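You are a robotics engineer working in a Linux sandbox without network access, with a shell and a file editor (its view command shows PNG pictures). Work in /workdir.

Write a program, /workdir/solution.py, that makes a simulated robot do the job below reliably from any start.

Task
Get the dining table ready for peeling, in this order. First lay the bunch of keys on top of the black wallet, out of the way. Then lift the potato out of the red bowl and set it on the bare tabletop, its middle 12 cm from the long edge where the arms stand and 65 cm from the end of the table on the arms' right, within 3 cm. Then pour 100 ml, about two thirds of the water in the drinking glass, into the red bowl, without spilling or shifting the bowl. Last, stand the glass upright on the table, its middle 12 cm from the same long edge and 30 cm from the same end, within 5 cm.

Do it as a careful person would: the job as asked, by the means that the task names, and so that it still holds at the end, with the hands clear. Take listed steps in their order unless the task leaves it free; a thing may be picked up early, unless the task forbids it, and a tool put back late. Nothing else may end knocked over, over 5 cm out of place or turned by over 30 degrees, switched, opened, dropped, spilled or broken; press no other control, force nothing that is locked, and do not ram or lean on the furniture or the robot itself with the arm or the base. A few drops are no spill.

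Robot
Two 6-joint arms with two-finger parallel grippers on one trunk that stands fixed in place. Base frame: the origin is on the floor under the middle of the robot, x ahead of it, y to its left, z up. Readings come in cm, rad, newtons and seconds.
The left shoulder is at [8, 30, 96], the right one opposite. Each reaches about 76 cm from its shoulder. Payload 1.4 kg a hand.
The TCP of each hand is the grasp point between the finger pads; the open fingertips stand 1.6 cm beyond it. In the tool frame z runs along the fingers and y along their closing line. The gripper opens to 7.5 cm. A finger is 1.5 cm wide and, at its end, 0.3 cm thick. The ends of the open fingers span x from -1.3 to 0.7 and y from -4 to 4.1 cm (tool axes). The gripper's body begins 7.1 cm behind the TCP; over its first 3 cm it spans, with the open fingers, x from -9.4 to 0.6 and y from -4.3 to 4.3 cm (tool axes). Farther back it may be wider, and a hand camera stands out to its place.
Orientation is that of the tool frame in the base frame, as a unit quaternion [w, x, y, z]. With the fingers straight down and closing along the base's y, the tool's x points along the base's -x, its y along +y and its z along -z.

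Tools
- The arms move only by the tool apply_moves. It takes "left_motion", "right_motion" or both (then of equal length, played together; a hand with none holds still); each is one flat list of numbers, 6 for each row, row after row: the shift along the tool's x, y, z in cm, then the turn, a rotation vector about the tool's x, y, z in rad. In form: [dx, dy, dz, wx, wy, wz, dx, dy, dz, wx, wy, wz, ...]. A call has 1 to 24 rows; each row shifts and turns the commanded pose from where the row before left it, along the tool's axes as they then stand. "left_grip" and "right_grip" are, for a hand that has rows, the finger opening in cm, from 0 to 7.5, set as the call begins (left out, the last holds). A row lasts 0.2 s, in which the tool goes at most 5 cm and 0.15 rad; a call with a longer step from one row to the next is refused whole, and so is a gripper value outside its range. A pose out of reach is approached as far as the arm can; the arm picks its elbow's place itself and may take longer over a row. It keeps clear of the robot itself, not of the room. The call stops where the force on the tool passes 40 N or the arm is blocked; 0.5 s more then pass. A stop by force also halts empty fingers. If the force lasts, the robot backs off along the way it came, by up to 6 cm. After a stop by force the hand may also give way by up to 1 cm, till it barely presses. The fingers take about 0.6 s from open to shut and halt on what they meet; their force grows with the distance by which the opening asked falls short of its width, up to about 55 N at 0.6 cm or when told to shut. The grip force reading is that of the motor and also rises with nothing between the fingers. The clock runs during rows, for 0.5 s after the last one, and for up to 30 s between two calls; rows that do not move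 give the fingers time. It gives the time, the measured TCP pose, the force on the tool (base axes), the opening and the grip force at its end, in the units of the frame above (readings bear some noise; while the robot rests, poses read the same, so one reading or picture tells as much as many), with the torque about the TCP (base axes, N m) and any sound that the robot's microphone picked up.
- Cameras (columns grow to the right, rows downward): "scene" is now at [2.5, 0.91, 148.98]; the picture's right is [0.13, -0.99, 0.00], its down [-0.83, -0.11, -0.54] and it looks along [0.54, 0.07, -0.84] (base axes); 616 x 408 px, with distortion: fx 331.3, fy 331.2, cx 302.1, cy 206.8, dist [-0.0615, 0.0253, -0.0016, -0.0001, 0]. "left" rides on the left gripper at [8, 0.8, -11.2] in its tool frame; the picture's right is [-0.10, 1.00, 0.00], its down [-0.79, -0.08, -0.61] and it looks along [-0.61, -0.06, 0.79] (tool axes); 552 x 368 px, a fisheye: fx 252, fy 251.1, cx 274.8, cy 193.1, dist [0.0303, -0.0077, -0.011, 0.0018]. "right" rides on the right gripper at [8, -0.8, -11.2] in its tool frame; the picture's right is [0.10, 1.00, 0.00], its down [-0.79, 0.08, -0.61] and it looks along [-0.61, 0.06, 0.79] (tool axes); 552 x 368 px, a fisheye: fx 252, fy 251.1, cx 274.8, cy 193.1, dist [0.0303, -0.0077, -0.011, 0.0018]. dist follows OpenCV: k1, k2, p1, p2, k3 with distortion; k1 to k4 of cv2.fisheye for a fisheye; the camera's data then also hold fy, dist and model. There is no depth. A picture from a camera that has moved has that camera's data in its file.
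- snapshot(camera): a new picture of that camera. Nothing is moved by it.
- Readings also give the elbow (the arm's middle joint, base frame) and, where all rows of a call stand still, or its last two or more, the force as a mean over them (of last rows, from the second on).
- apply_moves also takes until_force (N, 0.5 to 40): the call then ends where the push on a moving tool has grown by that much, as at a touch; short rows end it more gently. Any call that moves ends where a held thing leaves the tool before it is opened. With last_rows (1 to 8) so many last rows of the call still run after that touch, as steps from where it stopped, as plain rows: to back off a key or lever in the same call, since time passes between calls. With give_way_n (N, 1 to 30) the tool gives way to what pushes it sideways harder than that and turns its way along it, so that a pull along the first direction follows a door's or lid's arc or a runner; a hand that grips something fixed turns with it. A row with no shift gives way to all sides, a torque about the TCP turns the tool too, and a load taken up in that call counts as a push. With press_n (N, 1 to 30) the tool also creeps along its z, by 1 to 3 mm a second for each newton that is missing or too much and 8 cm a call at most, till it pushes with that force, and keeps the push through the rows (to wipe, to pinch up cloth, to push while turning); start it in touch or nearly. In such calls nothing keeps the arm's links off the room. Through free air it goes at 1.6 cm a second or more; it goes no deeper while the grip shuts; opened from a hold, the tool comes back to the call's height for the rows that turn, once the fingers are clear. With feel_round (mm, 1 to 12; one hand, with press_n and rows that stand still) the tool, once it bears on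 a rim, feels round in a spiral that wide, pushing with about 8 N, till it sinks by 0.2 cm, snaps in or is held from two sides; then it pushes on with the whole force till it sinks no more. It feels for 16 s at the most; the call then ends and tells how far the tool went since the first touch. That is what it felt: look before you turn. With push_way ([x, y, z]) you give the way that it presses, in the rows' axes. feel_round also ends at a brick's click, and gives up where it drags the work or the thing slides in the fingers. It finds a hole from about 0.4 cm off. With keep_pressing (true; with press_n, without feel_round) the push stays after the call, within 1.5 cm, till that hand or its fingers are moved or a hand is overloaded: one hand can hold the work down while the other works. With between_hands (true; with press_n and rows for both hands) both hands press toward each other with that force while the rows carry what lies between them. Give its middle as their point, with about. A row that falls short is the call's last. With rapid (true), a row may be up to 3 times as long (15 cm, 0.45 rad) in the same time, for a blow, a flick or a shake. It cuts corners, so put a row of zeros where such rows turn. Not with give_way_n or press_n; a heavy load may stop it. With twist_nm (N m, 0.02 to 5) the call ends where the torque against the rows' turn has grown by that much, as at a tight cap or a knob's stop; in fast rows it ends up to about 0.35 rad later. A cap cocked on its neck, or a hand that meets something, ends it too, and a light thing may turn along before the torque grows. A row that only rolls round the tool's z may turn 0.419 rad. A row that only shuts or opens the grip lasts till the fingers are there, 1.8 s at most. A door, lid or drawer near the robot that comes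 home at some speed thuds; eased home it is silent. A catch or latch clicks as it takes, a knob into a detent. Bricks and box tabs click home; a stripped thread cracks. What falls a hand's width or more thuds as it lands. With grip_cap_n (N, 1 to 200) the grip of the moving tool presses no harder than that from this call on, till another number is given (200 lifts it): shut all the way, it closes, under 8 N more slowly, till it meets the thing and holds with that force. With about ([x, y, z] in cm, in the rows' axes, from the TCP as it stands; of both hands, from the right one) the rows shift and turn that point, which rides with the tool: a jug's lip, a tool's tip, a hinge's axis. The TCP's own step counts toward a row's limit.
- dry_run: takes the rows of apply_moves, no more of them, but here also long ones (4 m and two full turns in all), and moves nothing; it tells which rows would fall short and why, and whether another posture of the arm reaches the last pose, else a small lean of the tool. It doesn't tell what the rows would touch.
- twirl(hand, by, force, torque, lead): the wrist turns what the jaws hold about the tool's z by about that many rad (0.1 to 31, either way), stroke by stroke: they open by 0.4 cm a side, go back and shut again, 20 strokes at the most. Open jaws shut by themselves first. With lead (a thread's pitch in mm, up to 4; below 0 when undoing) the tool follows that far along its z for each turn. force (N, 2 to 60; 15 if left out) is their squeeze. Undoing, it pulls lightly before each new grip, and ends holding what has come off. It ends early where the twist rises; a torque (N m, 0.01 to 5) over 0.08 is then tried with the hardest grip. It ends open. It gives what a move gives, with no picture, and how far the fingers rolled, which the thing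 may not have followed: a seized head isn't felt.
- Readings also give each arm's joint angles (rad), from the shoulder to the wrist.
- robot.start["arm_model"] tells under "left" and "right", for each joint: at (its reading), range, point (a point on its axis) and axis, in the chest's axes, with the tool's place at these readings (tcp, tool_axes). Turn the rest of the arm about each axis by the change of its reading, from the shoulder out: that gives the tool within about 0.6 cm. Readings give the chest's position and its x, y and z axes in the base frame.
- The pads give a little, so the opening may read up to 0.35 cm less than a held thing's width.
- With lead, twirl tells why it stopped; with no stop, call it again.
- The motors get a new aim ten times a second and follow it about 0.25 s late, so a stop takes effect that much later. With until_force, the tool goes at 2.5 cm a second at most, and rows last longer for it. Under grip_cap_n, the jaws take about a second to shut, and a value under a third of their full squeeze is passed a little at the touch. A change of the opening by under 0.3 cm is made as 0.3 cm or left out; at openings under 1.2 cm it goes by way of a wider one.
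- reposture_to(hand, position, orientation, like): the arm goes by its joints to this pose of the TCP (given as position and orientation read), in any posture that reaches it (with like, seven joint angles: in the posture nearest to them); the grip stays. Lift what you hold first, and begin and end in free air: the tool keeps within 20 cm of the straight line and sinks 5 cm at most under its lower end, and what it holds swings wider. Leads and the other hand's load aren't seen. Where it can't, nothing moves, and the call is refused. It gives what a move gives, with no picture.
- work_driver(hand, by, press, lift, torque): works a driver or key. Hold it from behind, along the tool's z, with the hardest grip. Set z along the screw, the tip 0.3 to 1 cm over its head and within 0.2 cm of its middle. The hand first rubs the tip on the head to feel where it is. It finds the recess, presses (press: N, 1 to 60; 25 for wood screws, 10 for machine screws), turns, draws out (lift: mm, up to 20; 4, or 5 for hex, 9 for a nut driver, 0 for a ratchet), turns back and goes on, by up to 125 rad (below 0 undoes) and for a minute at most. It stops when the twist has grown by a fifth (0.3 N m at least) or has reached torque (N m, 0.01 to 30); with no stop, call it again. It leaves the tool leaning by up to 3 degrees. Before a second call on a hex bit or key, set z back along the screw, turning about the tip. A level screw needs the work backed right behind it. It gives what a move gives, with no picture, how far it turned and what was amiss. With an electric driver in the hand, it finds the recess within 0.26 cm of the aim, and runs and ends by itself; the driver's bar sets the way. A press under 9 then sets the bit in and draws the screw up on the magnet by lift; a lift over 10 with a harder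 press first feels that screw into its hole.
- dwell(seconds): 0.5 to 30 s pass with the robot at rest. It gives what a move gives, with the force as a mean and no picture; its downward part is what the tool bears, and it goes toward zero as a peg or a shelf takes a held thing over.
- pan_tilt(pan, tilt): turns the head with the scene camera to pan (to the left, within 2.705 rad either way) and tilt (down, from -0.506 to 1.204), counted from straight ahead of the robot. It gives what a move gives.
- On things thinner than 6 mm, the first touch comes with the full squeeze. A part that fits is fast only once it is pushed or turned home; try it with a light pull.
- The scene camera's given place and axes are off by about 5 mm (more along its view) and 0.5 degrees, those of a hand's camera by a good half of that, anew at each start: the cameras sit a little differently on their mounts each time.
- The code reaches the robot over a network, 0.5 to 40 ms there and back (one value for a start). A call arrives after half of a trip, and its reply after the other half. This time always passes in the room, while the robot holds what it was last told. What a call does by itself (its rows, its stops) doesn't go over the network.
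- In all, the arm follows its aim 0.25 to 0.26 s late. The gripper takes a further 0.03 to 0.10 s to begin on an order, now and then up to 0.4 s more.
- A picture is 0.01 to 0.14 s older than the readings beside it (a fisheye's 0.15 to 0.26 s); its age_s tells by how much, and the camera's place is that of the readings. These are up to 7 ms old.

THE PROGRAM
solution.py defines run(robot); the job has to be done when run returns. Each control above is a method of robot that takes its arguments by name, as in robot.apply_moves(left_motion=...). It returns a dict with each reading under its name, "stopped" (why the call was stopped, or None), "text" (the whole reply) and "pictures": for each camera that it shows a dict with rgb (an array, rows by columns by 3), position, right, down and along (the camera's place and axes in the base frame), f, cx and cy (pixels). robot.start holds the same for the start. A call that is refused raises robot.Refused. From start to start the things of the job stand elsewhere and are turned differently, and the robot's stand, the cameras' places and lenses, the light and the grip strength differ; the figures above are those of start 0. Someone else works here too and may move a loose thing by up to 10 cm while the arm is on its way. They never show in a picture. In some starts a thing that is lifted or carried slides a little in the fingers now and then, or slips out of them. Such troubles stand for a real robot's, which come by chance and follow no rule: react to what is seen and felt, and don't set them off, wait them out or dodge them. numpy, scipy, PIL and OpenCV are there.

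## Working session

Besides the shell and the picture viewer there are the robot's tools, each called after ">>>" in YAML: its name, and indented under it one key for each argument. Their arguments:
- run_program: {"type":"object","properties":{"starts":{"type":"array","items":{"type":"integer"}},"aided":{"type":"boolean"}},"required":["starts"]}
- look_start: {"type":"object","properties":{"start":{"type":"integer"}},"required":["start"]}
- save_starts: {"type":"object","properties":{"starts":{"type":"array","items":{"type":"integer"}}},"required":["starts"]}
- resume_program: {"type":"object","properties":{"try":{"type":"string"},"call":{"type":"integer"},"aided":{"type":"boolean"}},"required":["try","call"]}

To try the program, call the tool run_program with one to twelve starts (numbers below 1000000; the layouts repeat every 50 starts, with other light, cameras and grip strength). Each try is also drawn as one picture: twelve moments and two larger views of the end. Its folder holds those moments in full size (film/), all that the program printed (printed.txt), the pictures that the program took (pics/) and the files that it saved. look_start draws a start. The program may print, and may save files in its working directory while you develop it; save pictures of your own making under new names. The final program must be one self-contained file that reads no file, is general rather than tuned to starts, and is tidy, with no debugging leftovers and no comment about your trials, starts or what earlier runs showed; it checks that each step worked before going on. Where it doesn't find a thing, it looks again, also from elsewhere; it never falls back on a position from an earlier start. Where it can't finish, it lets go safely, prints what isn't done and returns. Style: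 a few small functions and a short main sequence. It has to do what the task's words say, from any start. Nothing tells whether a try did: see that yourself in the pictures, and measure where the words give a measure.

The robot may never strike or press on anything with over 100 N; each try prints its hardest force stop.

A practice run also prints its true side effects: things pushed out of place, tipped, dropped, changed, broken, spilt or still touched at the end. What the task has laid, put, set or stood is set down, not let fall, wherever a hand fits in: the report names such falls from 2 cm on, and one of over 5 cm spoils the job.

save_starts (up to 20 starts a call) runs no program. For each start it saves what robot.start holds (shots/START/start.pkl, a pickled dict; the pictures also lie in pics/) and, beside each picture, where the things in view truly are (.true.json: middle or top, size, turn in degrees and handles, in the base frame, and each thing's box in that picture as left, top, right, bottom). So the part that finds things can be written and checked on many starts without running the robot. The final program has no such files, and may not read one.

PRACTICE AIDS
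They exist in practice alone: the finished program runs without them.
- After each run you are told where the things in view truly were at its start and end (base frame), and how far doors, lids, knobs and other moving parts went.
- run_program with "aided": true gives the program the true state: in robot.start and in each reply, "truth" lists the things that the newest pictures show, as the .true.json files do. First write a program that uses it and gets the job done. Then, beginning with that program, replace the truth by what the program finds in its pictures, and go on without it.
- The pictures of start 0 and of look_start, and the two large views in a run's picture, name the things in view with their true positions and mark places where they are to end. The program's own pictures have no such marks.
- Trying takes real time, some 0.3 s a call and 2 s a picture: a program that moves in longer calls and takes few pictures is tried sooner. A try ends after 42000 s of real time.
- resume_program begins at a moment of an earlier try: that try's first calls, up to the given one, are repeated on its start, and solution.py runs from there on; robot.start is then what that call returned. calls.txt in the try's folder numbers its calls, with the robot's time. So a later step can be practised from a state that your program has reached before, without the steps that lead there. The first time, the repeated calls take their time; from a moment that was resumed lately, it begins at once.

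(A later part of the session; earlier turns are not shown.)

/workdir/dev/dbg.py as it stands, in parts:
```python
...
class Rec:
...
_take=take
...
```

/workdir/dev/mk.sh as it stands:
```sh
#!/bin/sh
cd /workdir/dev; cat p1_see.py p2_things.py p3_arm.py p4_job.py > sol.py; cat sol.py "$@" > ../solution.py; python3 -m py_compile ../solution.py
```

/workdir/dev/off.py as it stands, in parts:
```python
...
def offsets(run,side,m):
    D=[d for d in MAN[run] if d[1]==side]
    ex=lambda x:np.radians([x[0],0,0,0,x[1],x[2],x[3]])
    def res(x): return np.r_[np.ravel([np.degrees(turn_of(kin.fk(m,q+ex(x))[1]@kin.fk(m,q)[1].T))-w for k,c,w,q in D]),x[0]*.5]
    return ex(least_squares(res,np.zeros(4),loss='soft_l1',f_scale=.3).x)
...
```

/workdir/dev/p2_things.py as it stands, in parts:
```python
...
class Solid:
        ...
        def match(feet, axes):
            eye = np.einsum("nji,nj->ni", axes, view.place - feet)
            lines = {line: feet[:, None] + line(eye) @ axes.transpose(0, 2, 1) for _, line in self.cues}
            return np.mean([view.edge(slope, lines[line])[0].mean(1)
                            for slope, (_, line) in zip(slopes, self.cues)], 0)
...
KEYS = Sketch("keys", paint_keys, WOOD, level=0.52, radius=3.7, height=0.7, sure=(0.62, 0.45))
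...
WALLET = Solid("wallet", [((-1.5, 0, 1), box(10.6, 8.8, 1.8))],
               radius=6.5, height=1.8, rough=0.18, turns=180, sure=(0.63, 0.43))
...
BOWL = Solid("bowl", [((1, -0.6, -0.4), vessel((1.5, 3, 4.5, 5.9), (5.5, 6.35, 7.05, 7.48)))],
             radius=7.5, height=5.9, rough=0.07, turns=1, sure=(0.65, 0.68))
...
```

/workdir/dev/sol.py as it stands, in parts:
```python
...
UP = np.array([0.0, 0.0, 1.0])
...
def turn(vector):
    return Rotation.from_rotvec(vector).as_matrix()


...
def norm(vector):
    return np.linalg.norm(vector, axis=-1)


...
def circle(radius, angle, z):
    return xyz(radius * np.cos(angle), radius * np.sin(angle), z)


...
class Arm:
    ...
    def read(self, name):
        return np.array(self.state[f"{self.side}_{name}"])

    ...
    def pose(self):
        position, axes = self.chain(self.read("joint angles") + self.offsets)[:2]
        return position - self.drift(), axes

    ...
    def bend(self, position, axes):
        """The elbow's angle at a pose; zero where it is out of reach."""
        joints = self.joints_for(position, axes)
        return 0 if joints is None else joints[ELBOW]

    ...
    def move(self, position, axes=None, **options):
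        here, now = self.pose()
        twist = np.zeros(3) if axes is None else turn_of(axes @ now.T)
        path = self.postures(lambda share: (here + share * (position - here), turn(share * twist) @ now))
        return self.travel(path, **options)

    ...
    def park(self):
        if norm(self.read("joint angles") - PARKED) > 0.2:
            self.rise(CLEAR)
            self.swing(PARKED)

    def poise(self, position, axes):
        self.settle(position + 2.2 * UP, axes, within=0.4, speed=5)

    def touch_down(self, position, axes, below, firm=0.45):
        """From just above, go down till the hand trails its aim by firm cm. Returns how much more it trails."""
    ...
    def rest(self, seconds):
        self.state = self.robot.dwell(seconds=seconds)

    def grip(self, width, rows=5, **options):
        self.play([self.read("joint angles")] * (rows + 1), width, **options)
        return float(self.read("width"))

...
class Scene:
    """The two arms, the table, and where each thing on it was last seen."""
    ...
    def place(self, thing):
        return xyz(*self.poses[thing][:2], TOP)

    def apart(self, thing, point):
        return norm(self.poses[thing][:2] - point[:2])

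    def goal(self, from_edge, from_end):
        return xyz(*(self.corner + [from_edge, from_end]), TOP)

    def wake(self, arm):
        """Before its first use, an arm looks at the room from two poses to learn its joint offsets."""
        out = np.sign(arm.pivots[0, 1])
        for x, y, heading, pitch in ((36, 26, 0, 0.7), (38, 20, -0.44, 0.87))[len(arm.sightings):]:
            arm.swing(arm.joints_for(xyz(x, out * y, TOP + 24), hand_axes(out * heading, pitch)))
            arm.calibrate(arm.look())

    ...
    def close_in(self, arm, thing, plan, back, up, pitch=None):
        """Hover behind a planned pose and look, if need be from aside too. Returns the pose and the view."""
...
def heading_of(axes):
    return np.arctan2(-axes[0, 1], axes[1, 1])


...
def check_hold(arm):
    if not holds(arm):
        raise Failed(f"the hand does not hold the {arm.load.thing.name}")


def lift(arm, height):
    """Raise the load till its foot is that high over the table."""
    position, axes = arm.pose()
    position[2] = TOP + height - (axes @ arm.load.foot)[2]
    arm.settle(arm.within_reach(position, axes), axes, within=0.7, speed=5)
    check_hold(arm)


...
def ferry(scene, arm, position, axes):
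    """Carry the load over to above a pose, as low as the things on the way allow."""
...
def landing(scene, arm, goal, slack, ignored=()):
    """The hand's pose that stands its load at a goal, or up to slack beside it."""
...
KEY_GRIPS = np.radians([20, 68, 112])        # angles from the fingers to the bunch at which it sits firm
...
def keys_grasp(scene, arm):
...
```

```bash
cd /workdir/dev; grep -h TRIAL ../runs/011*/printed.txt | python -c "
import sys,re,collections
T=collections.defaultdict(collections.Counter)
for l in sys.stdin:
    m=re.match(r'TRIAL +(\d+) (\(.*?\))',l); d=int(m[1])
    if min(abs(d-a) for a in (20,68,112))<11: T[m[2]][l.split()[-1]]+=1
print(dict(T))"
cat > x6.py <<'E'

# dev only: repeated key grips with the true pose, to compare squeezes and offsets
def _run(robot):
    global KEY_GRIPS
    sc=Scene(robot); sc.right.park(); arm=sc.left; sc.wake(arm); T=robot.truth
    sc.corner=np.array(T['dining table']['top'][:2])-[41,70]
    for th in (WALLET,BOWL): sc.poses[th]=np.r_[T[th.name]['centre'][:2],79,0]
    rng=np.random.default_rng(int(1e5*abs(arm.offsets[4]))); V=[(8,),(8,14),(8,25),(8,45)]; out=[]
    def spot(far_from):
        for _ in range(500):
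            p=sc.goal(rng.uniform(6,14),rng.uniform(62,105))
            if sc.apart(WALLET,p)>15 and sc.apart(BOWL,p)>19 and norm(p-far_from)>8: break
        return p
    for i in range(20):
        t=T['bunch of keys']; forces=V[(i+int(1e4*abs(arm.offsets[4])))%4]; off=rng.choice([-.4,0,.4])
        if t['tilt']>10 or t['centre'][2]<78 or t['centre'][2]>79.6: print('STOP',t); break
        sc.poses[KEYS]=np.r_[t['centre'][:2],79.5,np.radians(t['yaw'])]; here=sc.place(KEYS); phase='plan'
        try:
            position,axes=keys_grasp(sc,arm); position=position+circle(off,heading_of(axes),0); delta=(t['yaw']-np.degrees(heading_of(axes)))%360
            if i==0: sc.close_in(arm,KEYS,functools.partial(keys_grasp,sc),5,11)
            arm.move(position+circle(-1,heading_of(axes),4),axes); arm.poise(position,axes); arm.touch_down(position,axes,.9)
            phase='take'; w=0; _take(sc,arm,KEYS,here,forces,here); w=float(arm.read('width'))
            phase='lift'; lift(arm,4)
            phase='carry'; a=spot(here); ferry(sc,arm,*landing(sc,arm,a+1.8*UP,1)); arm.rest(1.5)
            b=spot(a); ferry(sc,arm,*landing(sc,arm,b+1.8*UP,1))
            phase='down'; p,A=landing(sc,arm,b,1); S=turn(rng.uniform(-.5,.5)*UP); p,A=b+S@(p-b),S@A
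            if arm.bend(p,A)<1: p,A=landing(sc,arm,b,1)
            arm.poise(p,A); check_hold(arm); w2=float(arm.read('width')); phase='ok'; arm.touch_down(p,A,.5)
        except Failed as e: w2=0
        print('TRIAL',forces[-1],off,'%.0f'%delta,w,w2,phase)
        arm.load=None; arm.grip(7.5); arm.move(arm.pose()[0]+4*UP); robot.snapshot(camera='left') if phase!='ok' else 0
Rec.save=lambda s:None
E
./mk.sh dbg.py x6.py
```

```text
{'(14, 14)': Counter({'OK': 13, 'LOST': 1}), '(8, 200)': Counter({'OK': 15, 'LOST': 5}), '(8, 25)': Counter({'OK': 16, 'LOST': 1})}
```

>>> run_program:
  starts: [200,201,202,203,204,205,206,207,209,210,211,213]
  aided: true

```text
start 200: the program ran to its end; ended at 545 s after 343 calls; force stops 0; side effects: none; picture: runs/042_start200/film.png
truly, at the start (base frame, cm): bunch of keys middle [55.2, 14.4, 79.3], turned 88.0 degrees; wallet middle [69.0, 33.9, 79.9], turned -4.0 degrees; potato middle [66.0, -13.0, 81.7], turned 180.0 degrees; dining table top [92.0, 10.0, 79.0], turned -180.0 degrees; glass middle [68.0, -39.2, 84.5], turned -62.0 degrees; bowl middle [66.0, -13.0, 82.0], turned -180.0 degrees
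truly, at the end (base frame, cm): bunch of keys middle [59.2, 20.1, 79.3], turned 166.0 degrees; wallet middle [69.0, 33.9, 79.9], turned -4.0 degrees; potato middle [66.0, -13.0, 81.7], turned 180.0 degrees; dining table top [92.0, 10.0, 79.0], turned -180.0 degrees; glass middle [68.0, -39.2, 84.5], turned -62.0 degrees; bowl middle [66.0, -13.0, 82.0], turned -180.0 degrees; charging plug middle [84.8, 30.4, 79.4], turned -108.0 degrees; phone middle [93.4, 27.7, 79.4], turned -108.0 degrees
12   hand keys q 0.81 [ 0.06 -0.2   0.53  4.65] at [55.26 14.2 ]
TRIAL 14 0.0 114 4.38 4.38 ok
TRIAL 25 0.0 111 4.35 4.35 ok
TRIAL 45 0.0 68 4.29 4.29 ok
TRIAL 8 0.4 68 3.51 3.51 ok
TRIAL 14 -0.4 19 4.32 4.29 ok
TRIAL 25 0.4 18 4.29 4.29 ok
TRIAL 45 -0.4 69 4.38 4.38 ok
   [call 134 stopped: stopped in row 5 (left hand): the held thing left the tool; the commanded pose is now the measured one ]
TRIAL 8 -0.4 111 2.2 2.26 ok
TRIAL 14 0.4 114 4.44 4.44 ok
TRIAL 25 0.0 113 4.35 4.35 ok
TRIAL 45 0.4 113 4.38 4.38 ok
TRIAL 8 0.0 113 4.41 4.41 ok
TRIAL 14 -0.4 113 4.38 4.38 ok
TRIAL 25 0.0 113 4.35 4.35 ok
TRIAL 45 -0.4 112 4.32 4.32 ok
TRIAL 8 -0.4 111 4.38 4.38 ok
TRIAL 14 0.0 112 4.38 4.38 ok
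TRIAL 25 -0.4 110 3.57 3.57 ok
TRIAL 45 0.4 199 4.26 4.26 ok
TRIAL 8 0.4 199 4.35 4.35 ok
calls 343 cpu 8

start 201: the program ran to its end; ended at 453 s after 292 calls; force stops 0; side effects: none; picture: runs/042_start201/film.png
truly, at the start (base frame, cm): bunch of keys middle [65.5, 7.4, 79.3], turned 179.0 degrees; wallet middle [51.3, 37.5, 79.9], turned 40.0 degrees; potato middle [61.0, -13.0, 81.7], turned 180.0 degrees; dining table top [87.0, 10.0, 79.0], turned -180.0 degrees; glass middle [53.1, -31.7, 84.5], turned 25.0 degrees; bowl middle [61.0, -13.0, 82.0], turned -180.0 degrees; charging plug middle [79.8, 30.4, 79.4], turned -108.0 degrees
truly, at the end (base frame, cm): bunch of keys middle [53.4, 18.9, 79.3], turned -101.0 degrees; wallet middle [51.3, 37.5, 79.9], turned 40.0 degrees; potato middle [61.0, -13.0, 81.7], turned 180.0 degrees; dining table top [87.0, 10.0, 79.0], turned -180.0 degrees; glass middle [53.1, -31.7, 84.5], turned 25.0 degrees; bowl middle [61.0, -13.0, 82.0], turned -180.0 degrees; charging plug middle [79.8, 30.4, 79.4], turned -108.0 degrees; phone middle [88.4, 27.7, 79.4], turned -108.0 degrees
12   hand keys q 0.81 [-0.21 -0.26  0.51  0.21] at [65.29  7.14]
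TRIAL 45 0.0 200 4.26 4.26 ok
   [call 36 stopped: stopped in row 4 (left hand): the held thing left the tool; the commanded pose is now the measured one ]
TRIAL 14 -0.4 199 4.36 0 lift
   [call 46 stopped: stopped in row 4 (left hand): the held thing left the tool; the commanded pose is now the measured one ]
TRIAL 25 -0.4 200 4.29 0 lift
TRIAL 45 0.0 200 4.26 4.26 ok
   [call 71 stopped: stopped in row 4 (left hand): the held thing left the tool; the commanded pose is now the measured one ]
TRIAL 8 -0.4 198 4.42 0 lift
TRIAL 14 0.0 200 4.29 4.29 ok
   [call 97 stopped: stopped in row 3 (left hand): the held thing left the tool; the commanded pose is now the measured one ]
TRIAL 25 -0.4 200 4.32 0 lift
TRIAL 45 0.0 199 4.26 4.26 ok
   [call 122 stopped: stopped in row 5 (left hand): the held thing left the tool; the commanded pose is now the measured one ]
TRIAL 8 -0.4 202 4.42 0 lift
TRIAL 14 0.4 248 4.46 4.46 ok
TRIAL 25 0.0 250 4.36 4.36 ok
   [call 166 stopped: stopped in row 7 (left hand): the held thing left the tool; the commanded pose is now the measured one ]
TRIAL 45 -0.4 248 4.29 0 carry
TRIAL 8 0.4 249 4.46 4.42 ok
TRIAL 14 -0.4 247 4.32 4.32 ok
   [call 209 stopped: stopped in row 7 (left hand): the held thing left the tool; the commanded pose is now the measured one ]
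TRIAL 25 -0.4 248 4.32 0 carry
TRIAL 45 0.0 249 4.39 4.36 ok
TRIAL 8 0.4 247 4.46 4.46 ok
TRIAL 14 0.4 250 4.46 4.39 ok
TRIAL 25 0.0 249 4.36 4.36 ok
TRIAL 45 0.0 248 4.36 4.36 ok
calls 292 cpu 7

start 202: the program ran to its end; ended at 497 s after 316 calls; force stops 0; side effects: none; picture: runs/042_start202/film.png
truly, at the start (base frame, cm): bunch of keys middle [67.7, 23.8, 79.3], turned 73.0 degrees; wallet middle [54.6, 31.0, 79.9], turned 49.0 degrees; potato middle [61.0, -13.0, 81.7], turned 180.0 degrees; dining table top [87.0, 10.0, 79.0], turned -180.0 degrees; glass middle [63.7, -35.4, 84.5], turned 107.0 degrees; bowl middle [61.0, -13.0, 82.0], turned -180.0 degrees; charging plug middle [79.8, 30.4, 79.4], turned -108.0 degrees
truly, at the end (base frame, cm): bunch of keys middle [55.4, 6.9, 79.3], turned 83.0 degrees; wallet middle [54.6, 31.0, 79.9], turned 49.0 degrees; potato middle [61.0, -13.0, 81.7], turned 180.0 degrees; dining table top [87.0, 10.0, 79.0], turned -180.0 degrees; glass middle [63.7, -35.4, 84.5], turned 107.0 degrees; bowl middle [61.0, -13.0, 82.0], turned -180.0 degrees; charging plug middle [79.8, 30.4, 79.4], turned -108.0 degrees; phone middle [88.4, 27.7, 79.4], turned -108.0 degrees
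12   hand keys q 0.81 [-0.01  0.17  0.54  0.76] at [67.69 23.97]
TRIAL 25 -0.4 59 4.33 4.33 ok
TRIAL 45 -0.4 21 4.26 4.26 ok
TRIAL 8 -0.4 20 4.33 4.33 ok
   [call 64 stopped: stopped in row 4 (left hand): the held thing left the tool; the commanded pose is now the measured one ]
TRIAL 14 0.4 21 0 0 take
TRIAL 25 0.4 19 4.3 4.3 ok
TRIAL 45 0.4 19 4.28 4.26 ok
TRIAL 8 0.4 19 4.35 4.35 ok
TRIAL 14 0.0 20 4.3 4.3 ok
TRIAL 25 0.0 21 4.3 4.3 ok
TRIAL 45 0.4 19 4.35 4.33 ok
TRIAL 8 0.0 19 4.33 4.33 ok
TRIAL 14 0.4 68 4.24 4.24 ok
   [call 201 stopped: stopped in row 5 (left hand): the held thing left the tool; the commanded pose is now the measured one ]
TRIAL 25 0.4 20 0 0 take
TRIAL 45 -0.4 19 4.24 4.24 ok
TRIAL 8 0.4 21 4.35 4.35 ok
TRIAL 14 -0.4 21 4.3 4.3 ok
TRIAL 25 0.0 68 4.33 4.33 ok
TRIAL 45 0.4 66 4.22 4.22 ok
TRIAL 8 0.0 66 4.37 4.37 ok
TRIAL 14 0.0 111 4.39 4.39 ok
calls 316 cpu 8

start 203: the program ran to its end; ended at 455 s after 283 calls; force stops 0; side effects: none; picture: runs/042_start203/film.png
truly, at the start (base frame, cm): bunch of keys middle [67.5, 13.4, 79.3], turned -12.0 degrees; wallet middle [64.9, 35.5, 79.9], turned -107.0 degrees; potato middle [61.0, -18.0, 81.7], turned 180.0 degrees; dining table top [87.0, 5.0, 79.0], turned -180.0 degrees; glass middle [62.7, -44.4, 84.5], turned -46.0 degrees; bowl middle [61.0, -18.0, 82.0], turned -180.0 degrees; charging plug middle [79.8, 25.4, 79.4], turned -108.0 degrees
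truly, at the end (base frame, cm): bunch of keys middle [52.2, 23.7, 79.3], turned 25.0 degrees; wallet middle [64.9, 35.5, 79.9], turned -107.0 degrees; potato middle [61.0, -18.0, 81.7], turned 180.0 degrees; dining table top [87.0, 5.0, 79.0], turned -180.0 degrees; glass middle [62.7, -44.4, 84.5], turned -46.0 degrees; bowl middle [61.0, -18.0, 82.0], turned -180.0 degrees; phone middle [88.4, 22.7, 79.4], turned -108.0 degrees
12   hand keys q 0.82 [-0.04 -0.19  0.53 -0.56] at [67.46 13.21]
TRIAL 8 -0.4 19 4.34 4.34 ok
   [call 36 stopped: stopped in row 8 (left hand): the held thing left the tool; the commanded pose is now the measured one ]
TRIAL 45 -0.4 21 4.26 0 carry
TRIAL 8 -0.4 21 4.34 4.34 ok
TRIAL 14 0.0 19 4.31 4.31 ok
TRIAL 25 0.4 21 4.31 4.31 ok
TRIAL 45 0.4 68 4.17 4.17 ok
   [call 108 stopped: stopped in row 4 (left hand): the held thing left the tool; the commanded pose is now the measured one ]
TRIAL 8 0.4 68 3.47 0 lift
TRIAL 14 0.0 20 4.31 4.31 ok
   [call 136 stopped: stopped in row 4 (left hand): the held thing left the tool; the commanded pose is now the measured one ]
TRIAL 25 0.4 22 4.34 0 carry
   [call 146 stopped: stopped in row 4 (left hand): the held thing left the tool; the commanded pose is now the measured one ]
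TRIAL 45 0.4 69 4.2 0 lift
TRIAL 8 0.4 18 4.34 4.34 ok
TRIAL 14 0.4 20 4.34 4.34 ok
TRIAL 25 -0.4 20 4.28 4.26 ok
   [call 205 stopped: stopped in row 5 (left hand): the held thing left the tool; the commanded pose is now the measured one ]
TRIAL 45 -0.4 22 4.26 0 lift
TRIAL 8 0.0 19 4.34 4.34 ok
TRIAL 14 0.0 20 4.31 4.31 ok
   [call 244 stopped: stopped in row 4 (left hand): the held thing left the tool; the commanded pose is now the measured one ]
TRIAL 25 0.4 22 0 0 take
TRIAL 45 -0.4 68 4.31 4.31 ok
   [call 270 stopped: stopped in row 4 (left hand): the held thing left the tool; the commanded pose is now the measured one ]
TRIAL 8 0.4 67 3.5 0 lift
   [call 280 stopped: stopped in row 4 (left hand): the held thing left the tool; the commanded pose is now the measured one ]
TRIAL 14 0.4 69 3.53 0 lift
calls 283 cpu 7

start 204: the program ran to its end; ended at 498 s after 321 calls; force stops 0; side effects: none; picture: runs/042_start204/film.png
truly, at the start (base frame, cm): bunch of keys middle [49.0, 6.7, 79.3], turned 179.0 degrees; wallet middle [56.0, 26.7, 79.9], turned 17.0 degrees; potato middle [61.0, -18.0, 81.7], turned 180.0 degrees; dining table top [87.0, 5.0, 79.0], turned -180.0 degrees; glass middle [53.8, -43.0, 84.5], turned -154.0 degrees; bowl middle [61.0, -18.0, 82.0], turned -180.0 degrees; charging plug middle [79.8, 25.4, 79.4], turned -108.0 degrees
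truly, at the end (base frame, cm): bunch of keys middle [52.8, 10.5, 79.3], turned 82.0 degrees; wallet middle [56.0, 26.7, 79.9], turned 17.0 degrees; potato middle [61.0, -18.0, 81.7], turned 180.0 degrees; dining table top [87.0, 5.0, 79.0], turned -180.0 degrees; glass middle [53.8, -43.0, 84.5], turned -154.0 degrees; bowl middle [61.0, -18.0, 82.0], turned -180.0 degrees; charging plug middle [79.8, 25.4, 79.4], turned -108.0 degrees; phone middle [88.4, 22.7, 79.4], turned -108.0 degrees
12   hand keys q 0.82 [0.14 0.05 0.49 1.43] at [49.14  6.75]
TRIAL 25 0.4 199 4.29 4.28 ok
TRIAL 8 -0.4 200 4.5 4.5 ok
   [call 49 stopped: stopped in row 4 (left hand): the held thing left the tool; the commanded pose is now the measured one ]
TRIAL 14 -0.4 200 0 0 take
TRIAL 25 0.0 202 4.35 4.33 ok
   [call 76 stopped: stopped in row 4 (left hand): the held thing left the tool; the commanded pose is now the measured one ]
TRIAL 45 -0.4 200 4.29 0 lift
TRIAL 8 0.0 189 3.61 3.61 ok
TRIAL 14 0.0 114 4.39 4.39 ok
TRIAL 25 0.4 110 4.35 4.35 ok
TRIAL 45 0.0 113 4.33 4.33 ok
TRIAL 8 0.4 111 4.39 4.39 ok
TRIAL 14 0.4 112 4.39 4.39 ok
TRIAL 25 0.0 112 4.35 4.35 ok
TRIAL 45 -0.4 113 3.55 3.55 ok
TRIAL 8 -0.4 111 3.57 3.57 ok
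TRIAL 14 0.0 112 4.37 4.37 ok
TRIAL 25 0.0 110 4.35 4.35 ok
TRIAL 45 -0.4 113 3.55 3.55 ok
TRIAL 8 0.0 112 4.41 4.41 ok
TRIAL 14 0.0 112 4.39 4.39 ok
TRIAL 25 0.4 110 4.35 4.35 ok
calls 321 cpu 8

start 205: the program ran to its end; ended at 477 s after 305 calls; force stops 0; side effects: none; picture: runs/042_start205/film.png
truly, at the start (base frame, cm): bunch of keys middle [66.0, 9.8, 79.3], turned -77.0 degrees; wallet middle [53.2, 14.8, 79.9], turned -107.0 degrees; potato middle [61.0, -18.0, 81.7], turned 180.0 degrees; dining table top [87.0, 5.0, 79.0], turned -180.0 degrees; glass middle [57.0, -40.4, 84.5], turned 1.0 degrees; bowl middle [61.0, -18.0, 82.0], turned -180.0 degrees; charging plug middle [79.8, 25.4, 79.4], turned -108.0 degrees
truly, at the end (base frame, cm): bunch of keys middle [56.9, 39.1, 79.3], turned -143.0 degrees; wallet middle [53.2, 14.8, 79.9], turned -107.0 degrees; potato middle [61.0, -18.0, 81.7], turned 180.0 degrees; dining table top [87.0, 5.0, 79.0], turned -180.0 degrees; glass middle [57.0, -40.4, 84.5], turned 1.0 degrees; bowl middle [61.0, -18.0, 82.0], turned -180.0 degrees; charging plug middle [79.8, 25.4, 79.4], turned -108.0 degrees; phone middle [88.4, 22.7, 79.4], turned -108.0 degrees; air conditioner remote middle [97.0, 55.5, 80.0], turned 168.0 degrees
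12   hand keys q 0.87 [ 0.02 -0.12  0.5   1.83] at [66.02  9.68]
TRIAL 25 0.0 258 4.34 4.34 ok
TRIAL 8 0.4 248 4.47 4.47 ok
TRIAL 14 0.0 247 4.39 4.38 ok
   [call 67 stopped: stopped in row 5 (left hand): the held thing left the tool; the commanded pose is now the measured one ]
TRIAL 25 0.4 250 4.45 0 lift
TRIAL 45 -0.4 250 4.29 4.29 ok
   [call 92 stopped: stopped in row 5 (left hand): the held thing left the tool; the commanded pose is now the measured one ]
TRIAL 8 -0.4 201 4.49 0 lift
TRIAL 14 0.4 201 4.3 4.29 ok
TRIAL 25 -0.4 199 4.28 4.28 ok
   [call 136 stopped: stopped in row 7 (left hand): the held thing left the tool; the commanded pose is now the measured one ]
TRIAL 45 0.0 198 4.28 0 carry
TRIAL 8 0.4 200 4.33 4.33 ok
TRIAL 14 0.4 198 4.28 4.28 ok
TRIAL 25 0.4 201 4.3 4.28 ok
   [call 195 stopped: stopped in row 5 (left hand): the held thing left the tool; the commanded pose is now the measured one ]
TRIAL 45 0.0 198 4.26 0 carry
   [call 207 stopped: stopped in row 11 (left hand): the held thing left the tool; the commanded pose is now the measured one ]
TRIAL 8 0.0 201 4.34 0 carry
TRIAL 14 0.4 203 4.3 4.3 ok
TRIAL 25 0.4 201 4.29 4.27 ok
TRIAL 45 0.4 199 4.27 4.23 ok
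TRIAL 8 0.0 198 4.34 4.34 ok
TRIAL 14 0.0 199 4.32 4.3 ok
TRIAL 25 0.4 202 4.28 4.23 ok
calls 305 cpu 8

start 206: the program ran to its end; ended at 514 s after 323 calls; force stops 0; side effects: none; picture: runs/042_start206/film.png
truly, at the start (base frame, cm): bunch of keys middle [66.3, 0.8, 79.3], turned 48.0 degrees; wallet middle [55.9, 29.2, 79.9], turned -180.0 degrees; potato middle [61.0, -23.0, 81.7], turned 180.0 degrees; dining table top [87.0, 0.0, 79.0], turned -180.0 degrees; glass middle [55.9, -53.3, 84.5], turned -144.0 degrees; bowl middle [61.0, -23.0, 82.0], turned -180.0 degrees; charging plug middle [79.8, 20.4, 79.4], turned -108.0 degrees
truly, at the end (base frame, cm): bunch of keys middle [54.5, 12.4, 79.3], turned -15.0 degrees; wallet middle [55.9, 29.2, 79.9], turned -180.0 degrees; potato middle [61.0, -23.0, 81.7], turned 180.0 degrees; dining table top [87.0, 0.0, 79.0], turned -180.0 degrees; glass middle [55.9, -53.3, 84.5], turned -144.0 degrees; bowl middle [61.0, -23.0, 82.0], turned -180.0 degrees; charging plug middle [79.8, 20.4, 79.4], turned -108.0 degrees; phone middle [88.4, 17.7, 79.4], turned -108.0 degrees
12   hand keys q 0.80 [ 0.   -0.47  0.54  2.98] at [66.3   0.33]
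TRIAL 14 -0.4 70 4.42 4.42 ok
   [call 42 stopped: stopped in row 4 (left hand): the held thing left the tool; the commanded pose is now the measured one ]
TRIAL 8 0.0 67 4.29 4.28 ok
TRIAL 14 -0.4 67 4.39 4.35 ok
TRIAL 25 -0.4 68 4.33 4.33 ok
TRIAL 45 -0.4 69 4.32 4.3 ok
   [call 97 stopped: stopped in row 1 (left hand): the held thing left the tool; the commanded pose is now the measured one ]
TRIAL 8 0.4 67 0 0 take
TRIAL 14 -0.4 20 4.3 4.3 ok
TRIAL 25 0.4 18 4.33 4.33 ok
TRIAL 45 0.4 21 4.29 4.29 ok
TRIAL 8 -0.4 19 4.32 4.32 ok
TRIAL 14 0.0 22 4.32 4.32 ok
TRIAL 25 0.0 69 4.33 4.33 ok
TRIAL 45 -0.4 67 4.37 4.37 ok
TRIAL 8 0.0 70 4.33 4.33 ok
TRIAL 14 -0.4 67 4.41 4.41 ok
TRIAL 25 -0.4 19 4.29 4.28 ok
TRIAL 45 -0.4 21 4.26 4.26 ok
TRIAL 8 0.4 19 4.32 4.32 ok
TRIAL 14 0.0 18 4.3 4.3 ok
TRIAL 25 -0.4 19 4.29 4.28 ok
calls 323 cpu 8

start 207: the program ran to its end; ended at 573 s after 323 calls; force stops 0; side effects: none; picture: runs/042_start207/film.png
truly, at the start (base frame, cm): bunch of keys middle [51.8, 5.6, 79.3], turned -17.0 degrees; wallet middle [53.4, 24.4, 79.9], turned 139.0 degrees; potato middle [61.0, -18.0, 81.7], turned 180.0 degrees; dining table top [87.0, 5.0, 79.0], turned -180.0 degrees; glass middle [60.4, -51.1, 84.5], turned 86.0 degrees; bowl middle [61.0, -18.0, 82.0], turned -180.0 degrees; charging plug middle [79.8, 25.4, 79.4], turned -108.0 degrees
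truly, at the end (base frame, cm): bunch of keys middle [59.2, 20.7, 80.5], turned 135.0 degrees; wallet middle [53.4, 24.4, 79.9], turned 139.0 degrees; potato middle [61.0, -18.0, 81.7], turned 180.0 degrees; dining table top [87.0, 5.0, 79.0], turned -180.0 degrees; glass middle [60.4, -51.1, 84.5], turned 86.0 degrees; bowl middle [61.0, -18.0, 82.0], turned -180.0 degrees; charging plug middle [79.8, 25.4, 79.4], turned -108.0 degrees; phone middle [88.4, 22.7, 79.4], turned -108.0 degrees
truly, parts that move: remote power button slides from 0 (shut) to 2 (open) mm: -0 at the start, -0 to -0 on the way, -0 at the end; remote plus button slides from 0 (shut) to 2 (open) mm: -0 at the start, -0 to -0 on the way, -0 at the end; remote minus button slides from 0 (shut) to 2 (open) mm: -0 at the start, -0 to -0 on the way, -0 at the end
12   hand keys q 0.62 [ 0.42 -0.2   0.51  0.96] at [52.22  5.4 ]
TRIAL 8 0.0 19 4.33 4.33 ok
TRIAL 25 0.0 19 4.29 4.29 ok
TRIAL 45 0.4 21 4.29 4.27 ok
TRIAL 8 -0.4 22 4.33 4.33 ok
TRIAL 14 0.0 68 4.29 4.29 ok
TRIAL 25 0.4 19 4.31 4.31 ok
   [call 120 stopped: stopped in row 7 (left hand): the held thing left the tool; the commanded pose is now the measured one ]
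TRIAL 45 -0.4 19 4.29 0 carry
TRIAL 8 0.4 22 4.36 4.36 ok
   [call 143 stopped: stopped in row 5 (left hand): the held thing left the tool; the commanded pose is now the measured one ]
TRIAL 14 0.4 21 0 0 take
TRIAL 25 -0.4 20 4.33 4.29 ok
TRIAL 45 -0.4 21 4.31 4.29 ok
TRIAL 8 -0.4 21 4.36 4.33 ok
TRIAL 14 0.4 21 4.31 4.29 ok
TRIAL 25 -0.4 67 4.44 4.44 ok
TRIAL 45 0.0 111 4.33 4.31 ok
TRIAL 8 0.0 109 4.4 4.4 ok
   [call 274 stopped: stopped in row 6 (left hand): the held thing left the tool; the commanded pose is now the measured one ]
TRIAL 14 0.4 111 4.4 0 carry
TRIAL 25 0.0 111 4.38 4.36 ok
TRIAL 45 0.0 112 4.31 4.33 ok
   [call 320 stopped: stopped in row 13 (left hand): the held thing left the tool; the commanded pose is now the measured one ]
TRIAL 8 -0.4 113 3.61 0 carry
calls 323 cpu 8

start 209: the program ran to its end; ended at 522 s after 337 calls; force stops 0; side effects: none; picture: runs/042_start209/film.png
truly, at the start (base frame, cm): bunch of keys middle [62.6, 18.4, 79.3], turned 169.0 degrees; wallet middle [56.4, 31.8, 79.9], turned 29.0 degrees; potato middle [61.0, -13.0, 81.7], turned 180.0 degrees; dining table top [87.0, 10.0, 79.0], turned -180.0 degrees; glass middle [72.3, -38.8, 84.5], turned -28.0 degrees; bowl middle [61.0, -13.0, 82.0], turned -180.0 degrees; charging plug middle [79.8, 30.4, 79.4], turned -108.0 degrees
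truly, at the end (base frame, cm): bunch of keys middle [53.5, 15.8, 79.3], turned 12.0 degrees; wallet middle [56.4, 31.8, 79.9], turned 29.0 degrees; potato middle [61.0, -13.0, 81.7], turned 180.0 degrees; dining table top [87.0, 10.0, 79.0], turned -180.0 degrees; glass middle [72.3, -38.8, 84.5], turned -28.0 degrees; bowl middle [61.0, -13.0, 82.0], turned -180.0 degrees; charging plug middle [79.8, 30.4, 79.4], turned -108.0 degrees; phone middle [88.4, 27.7, 79.4], turned -108.0 degrees
12   hand keys q 0.87 [0.19 0.07 0.51 1.74] at [62.79 18.47]
TRIAL 14 0.4 185 2.48 2.47 ok
TRIAL 14 -0.4 200 4.43 4.43 ok
TRIAL 25 0.4 202 4.27 4.27 ok
TRIAL 45 0.0 200 4.26 4.26 ok
TRIAL 8 -0.4 199 4.33 4.33 ok
TRIAL 14 0.0 199 4.31 4.3 ok
TRIAL 25 -0.4 201 4.31 4.31 ok
TRIAL 45 -0.4 198 4.28 4.28 ok
TRIAL 8 0.4 199 4.33 4.33 ok
TRIAL 14 0.0 199 4.29 4.29 ok
TRIAL 25 0.4 201 4.3 4.3 ok
TRIAL 45 -0.4 200 3.55 3.55 ok
TRIAL 8 -0.4 112 4.38 4.38 ok
TRIAL 14 0.4 114 4.39 4.39 ok
TRIAL 25 0.0 113 4.34 4.34 ok
TRIAL 45 0.4 114 4.38 4.38 ok
TRIAL 8 0.4 67 3.54 3.54 ok
TRIAL 14 0.0 20 4.32 4.31 ok
TRIAL 25 0.0 19 4.29 4.29 ok
TRIAL 45 0.0 21 4.28 4.28 ok
calls 337 cpu 8

start 210: the program ran to its end; ended at 491 s after 304 calls; force stops 0; side effects: none; picture: runs/042_start210/film.png
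truly, at the start (base frame, cm): bunch of keys middle [48.9, 10.3, 79.3], turned 13.0 degrees; wallet middle [64.0, 34.7, 79.9], turned 125.0 degrees; potato middle [61.0, -13.0, 81.7], turned 180.0 degrees; dining table top [87.0, 10.0, 79.0], turned -180.0 degrees; glass middle [66.2, -30.0, 84.5], turned -116.0 degrees; bowl middle [61.0, -13.0, 82.0], turned -180.0 degrees; charging plug middle [79.8, 30.4, 79.4], turned -108.0 degrees
truly, at the end (base frame, cm): bunch of keys middle [54.1, 43.4, 79.3], turned 61.0 degrees; wallet middle [64.0, 34.7, 79.9], turned 125.0 degrees; potato middle [61.0, -13.0, 81.7], turned 180.0 degrees; dining table top [87.0, 10.0, 79.0], turned -180.0 degrees; glass middle [66.2, -30.0, 84.5], turned -116.0 degrees; bowl middle [61.0, -13.0, 82.0], turned -180.0 degrees; charging plug middle [79.8, 30.4, 79.4], turned -108.0 degrees; phone middle [88.4, 27.7, 79.4], turned -108.0 degrees
12   hand keys q 0.82 [ 0.53 -0.18  0.52  1.2 ] at [49.43 10.12]
TRIAL 25 0.4 22 0 0 take
TRIAL 8 -0.4 69 4.44 4.41 ok
TRIAL 14 0.0 68 4.35 4.35 ok
TRIAL 25 0.0 22 4.29 4.29 ok
TRIAL 45 -0.4 18 4.26 4.26 ok
   [call 92 stopped: stopped in row 4 (left hand): the held thing left the tool; the commanded pose is now the measured one ]
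TRIAL 8 0.4 68 3.45 0 lift
TRIAL 14 0.0 22 4.32 4.32 ok
TRIAL 25 -0.4 21 4.29 4.29 ok
TRIAL 45 0.4 19 4.29 4.29 ok
TRIAL 8 -0.4 21 4.35 4.35 ok
TRIAL 14 0.4 21 4.32 4.32 ok
   [call 181 stopped: stopped in row 5 (left hand): the held thing left the tool; the commanded pose is now the measured one ]
TRIAL 25 0.4 22 0 0 take
TRIAL 45 0.4 20 4.29 4.29 ok
TRIAL 8 -0.4 18 4.29 4.29 ok
TRIAL 14 0.4 21 4.35 4.35 ok
TRIAL 25 0.4 18 4.32 4.32 ok
TRIAL 45 0.4 22 4.29 4.29 ok
TRIAL 8 0.4 20 4.35 4.35 ok
TRIAL 14 0.4 68 4.26 4.23 ok
   [call 301 stopped: stopped in row 2 (left hand): the held thing left the tool; the commanded pose is now the measured one ]
TRIAL 25 0.4 67 0 0 take
calls 304 cpu 7

start 211: the program ran to its end; ended at 502 s after 309 calls; force stops 0; side effects: none; picture: runs/042_start211/film.png
truly, at the start (base frame, cm): bunch of keys middle [63.2, 12.1, 79.3], turned 23.0 degrees; wallet middle [61.0, 36.4, 79.9], turned 109.0 degrees; potato middle [61.0, -13.0, 81.7], turned 180.0 degrees; dining table top [87.0, 10.0, 79.0], turned -180.0 degrees; glass middle [68.1, -40.5, 84.5], turned -55.0 degrees; bowl middle [61.0, -13.0, 82.0], turned -180.0 degrees; charging plug middle [79.8, 30.4, 79.4], turned -108.0 degrees
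truly, at the end (base frame, cm): bunch of keys middle [60.5, 8.8, 79.3], turned 21.0 degrees; wallet middle [61.0, 36.4, 79.9], turned 109.0 degrees; potato middle [61.0, -13.0, 81.7], turned 180.0 degrees; dining table top [87.0, 10.0, 79.0], turned -180.0 degrees; glass middle [68.1, -40.5, 84.5], turned -55.0 degrees; bowl middle [61.0, -13.0, 82.0], turned -180.0 degrees; charging plug middle [79.8, 30.4, 79.4], turned -108.0 degrees; phone middle [88.4, 27.7, 79.4], turned -108.0 degrees
12   hand keys q 0.83 [ 0.37 -0.3   0.54  0.97] at [63.57 11.8 ]
TRIAL 45 0.4 20 4.3 4.3 ok
   [call 34 stopped: stopped in row 2 (left hand): the held thing left the tool; the commanded pose is now the measured one ]
TRIAL 25 0.4 21 0 0 take
TRIAL 45 0.0 20 4.3 4.28 ok
TRIAL 8 0.4 20 4.39 4.36 ok
TRIAL 14 -0.4 67 4.37 4.37 ok
TRIAL 25 0.4 66 4.22 4.22 ok
TRIAL 45 0.0 70 4.22 4.22 ok
TRIAL 8 -0.4 69 4.37 4.37 ok
TRIAL 14 -0.4 113 4.37 4.37 ok
   [call 154 stopped: stopped in row 2 (left hand): the held thing left the tool; the commanded pose is now the measured one ]
TRIAL 25 0.4 70 0 0 take
TRIAL 45 -0.4 22 4.26 4.26 ok
TRIAL 8 0.0 20 4.36 4.34 ok
   [call 195 stopped: stopped in row 5 (left hand): the held thing left the tool; the commanded pose is now the measured one ]
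TRIAL 14 0.4 66 3.48 0 lift
TRIAL 25 0.0 18 4.31 4.3 ok
TRIAL 45 -0.4 18 4.26 4.26 ok
TRIAL 8 -0.4 20 4.34 4.34 ok
TRIAL 14 0.4 20 4.36 4.34 ok
TRIAL 25 0.4 20 4.3 4.3 ok
TRIAL 45 -0.4 22 4.27 4.26 ok
TRIAL 8 0.0 20 4.33 4.33 ok
calls 309 cpu 8

start 213: the program ran to its end; ended at 533 s after 335 calls; force stops 0; side effects: none; picture: runs/042_start213/film.png
truly, at the start (base frame, cm): bunch of keys middle [63.9, 13.4, 79.3], turned -101.0 degrees; wallet middle [60.5, 28.3, 79.9], turned -76.0 degrees; potato middle [61.0, -18.0, 81.7], turned 180.0 degrees; dining table top [87.0, 5.0, 79.0], turned -180.0 degrees; glass middle [50.8, -46.6, 84.5], turned 167.0 degrees; bowl middle [61.0, -18.0, 82.0], turned -180.0 degrees; charging plug middle [79.8, 25.4, 79.4], turned -108.0 degrees
truly, at the end (base frame, cm): bunch of keys middle [59.7, 8.9, 79.3], turned -103.0 degrees; wallet middle [60.5, 28.3, 79.9], turned -76.0 degrees; potato middle [61.0, -18.0, 81.7], turned 180.0 degrees; dining table top [87.0, 5.0, 79.0], turned -180.0 degrees; glass middle [50.8, -46.6, 84.5], turned 167.0 degrees; bowl middle [61.0, -18.0, 82.0], turned -180.0 degrees; charging plug middle [79.8, 25.4, 79.4], turned -108.0 degrees; phone middle [88.4, 22.7, 79.4], turned -108.0 degrees; charging cable middle [102.5, 21.1, 87.2]
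12   hand keys q 0.88 [ 0.07 -0.02  0.49  1.06] at [63.97 13.38]
TRIAL 45 -0.4 247 4.32 4.32 ok
TRIAL 8 0.4 247 4.44 4.44 ok
TRIAL 14 0.0 249 4.47 4.47 ok
TRIAL 25 -0.4 294 4.35 4.35 ok
TRIAL 45 -0.4 293 4.35 4.32 ok
TRIAL 8 0.0 293 4.38 4.38 ok
TRIAL 14 0.0 294 4.38 4.38 ok
TRIAL 25 -0.4 293 4.35 4.35 ok
   [call 146 stopped: stopped in row 4 (left hand): the held thing left the tool; the commanded pose is now the measured one ]
TRIAL 45 0.4 293 2.17 2.17 ok
TRIAL 8 0.4 293 3.83 3.83 ok
TRIAL 14 0.0 293 4.38 4.38 ok
TRIAL 25 0.4 294 3.8 3.8 ok
TRIAL 45 -0.4 290 4.35 4.35 ok
TRIAL 8 0.0 293 4.41 4.41 ok
TRIAL 14 -0.4 293 4.38 4.35 ok
TRIAL 25 0.4 249 4.44 4.44 ok
TRIAL 45 0.0 247 4.32 4.32 ok
TRIAL 8 0.0 248 4.44 4.44 ok
TRIAL 14 0.0 290 4.38 4.38 ok
TRIAL 25 -0.4 292 4.35 4.35 ok
calls 335 cpu 9
```

```bash
cd /workdir/dev; cat > k10.py <<'E'
import glob,re,collections,sys
R=[]
for a in sys.argv[1:]:
  for f in sorted(glob.glob(f'/workdir/runs/{a}*/printed.txt')):
    for l in open(f):
        if l.startswith('TRIAL'):
            _,F,off,d,w,w2,ph=l.split()[:7]; d=int(d)
            k=min((20,68,112,160,200,248,292,340),key=lambda a:abs((d-a+180)%360-180))
            R.append((int(F),float(off),k,float(w),ph,f.split('/')[-2]))
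def tab(key):
    T=collections.defaultdict(collections.Counter)
    for r in R: T[key(r)][r[4]]+=1
    for k in sorted(T): print(k,'%d/%d'%(T[k]['ok'],sum(T[k].values())),{a:b for a,b in T[k].items() if a!='ok'})
    print()
tab(lambda r:r[0]); tab(lambda r:r[1]); tab(lambda r:(r[2],r[1])); tab(lambda r:(r[2],round(r[3]*1.2)/1.2>4))
E
python k10.py 042
```

```text
8 51/60 {'lift': 6, 'carry': 2, 'take': 1}
14 53/60 {'lift': 3, 'take': 3, 'carry': 1}
25 50/62 {'lift': 3, 'carry': 2, 'take': 7}
45 50/58 {'carry': 5, 'lift': 3}

-0.4 64/78 {'lift': 8, 'carry': 5, 'take': 1}
0.0 73/76 {'carry': 3}
0.4 67/86 {'take': 10, 'lift': 7, 'carry': 2}

(20, -0.4) 25/28 {'carry': 2, 'lift': 1}
(20, 0.0) 20/20 {}
(20, 0.4) 27/35 {'take': 7, 'carry': 1}
(68, -0.4) 13/13 {}
(68, 0.0) 9/9 {}
(68, 0.4) 7/16 {'lift': 6, 'take': 3}
(112, -0.4) 10/11 {'carry': 1}
(112, 0.0) 19/19 {}
(112, 0.4) 8/9 {'carry': 1}
(200, -0.4) 7/15 {'lift': 7, 'take': 1}
(200, 0.0) 11/14 {'carry': 3}
(200, 0.4) 15/15 {}
(248, -0.4) 3/5 {'carry': 2}
(248, 0.0) 9/9 {}
(248, 0.4) 7/8 {'lift': 1}
(292, -0.4) 6/6 {}
(292, 0.0) 5/5 {}
(292, 0.4) 3/3 {}

(20, False) 0/7 {'take': 7}
(20, True) 72/76 {'carry': 3, 'lift': 1}
(68, False) 2/10 {'lift': 5, 'take': 3}
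(68, True) 27/28 {'lift': 1}
(112, False) 5/6 {'carry': 1}
(112, True) 32/33 {'carry': 1}
(200, False) 3/4 {'take': 1}
(200, True) 30/40 {'lift': 7, 'carry': 3}
(248, True) 19/22 {'carry': 2, 'lift': 1}
(292, False) 1/1 {}
(292, True) 13/13 {}
```

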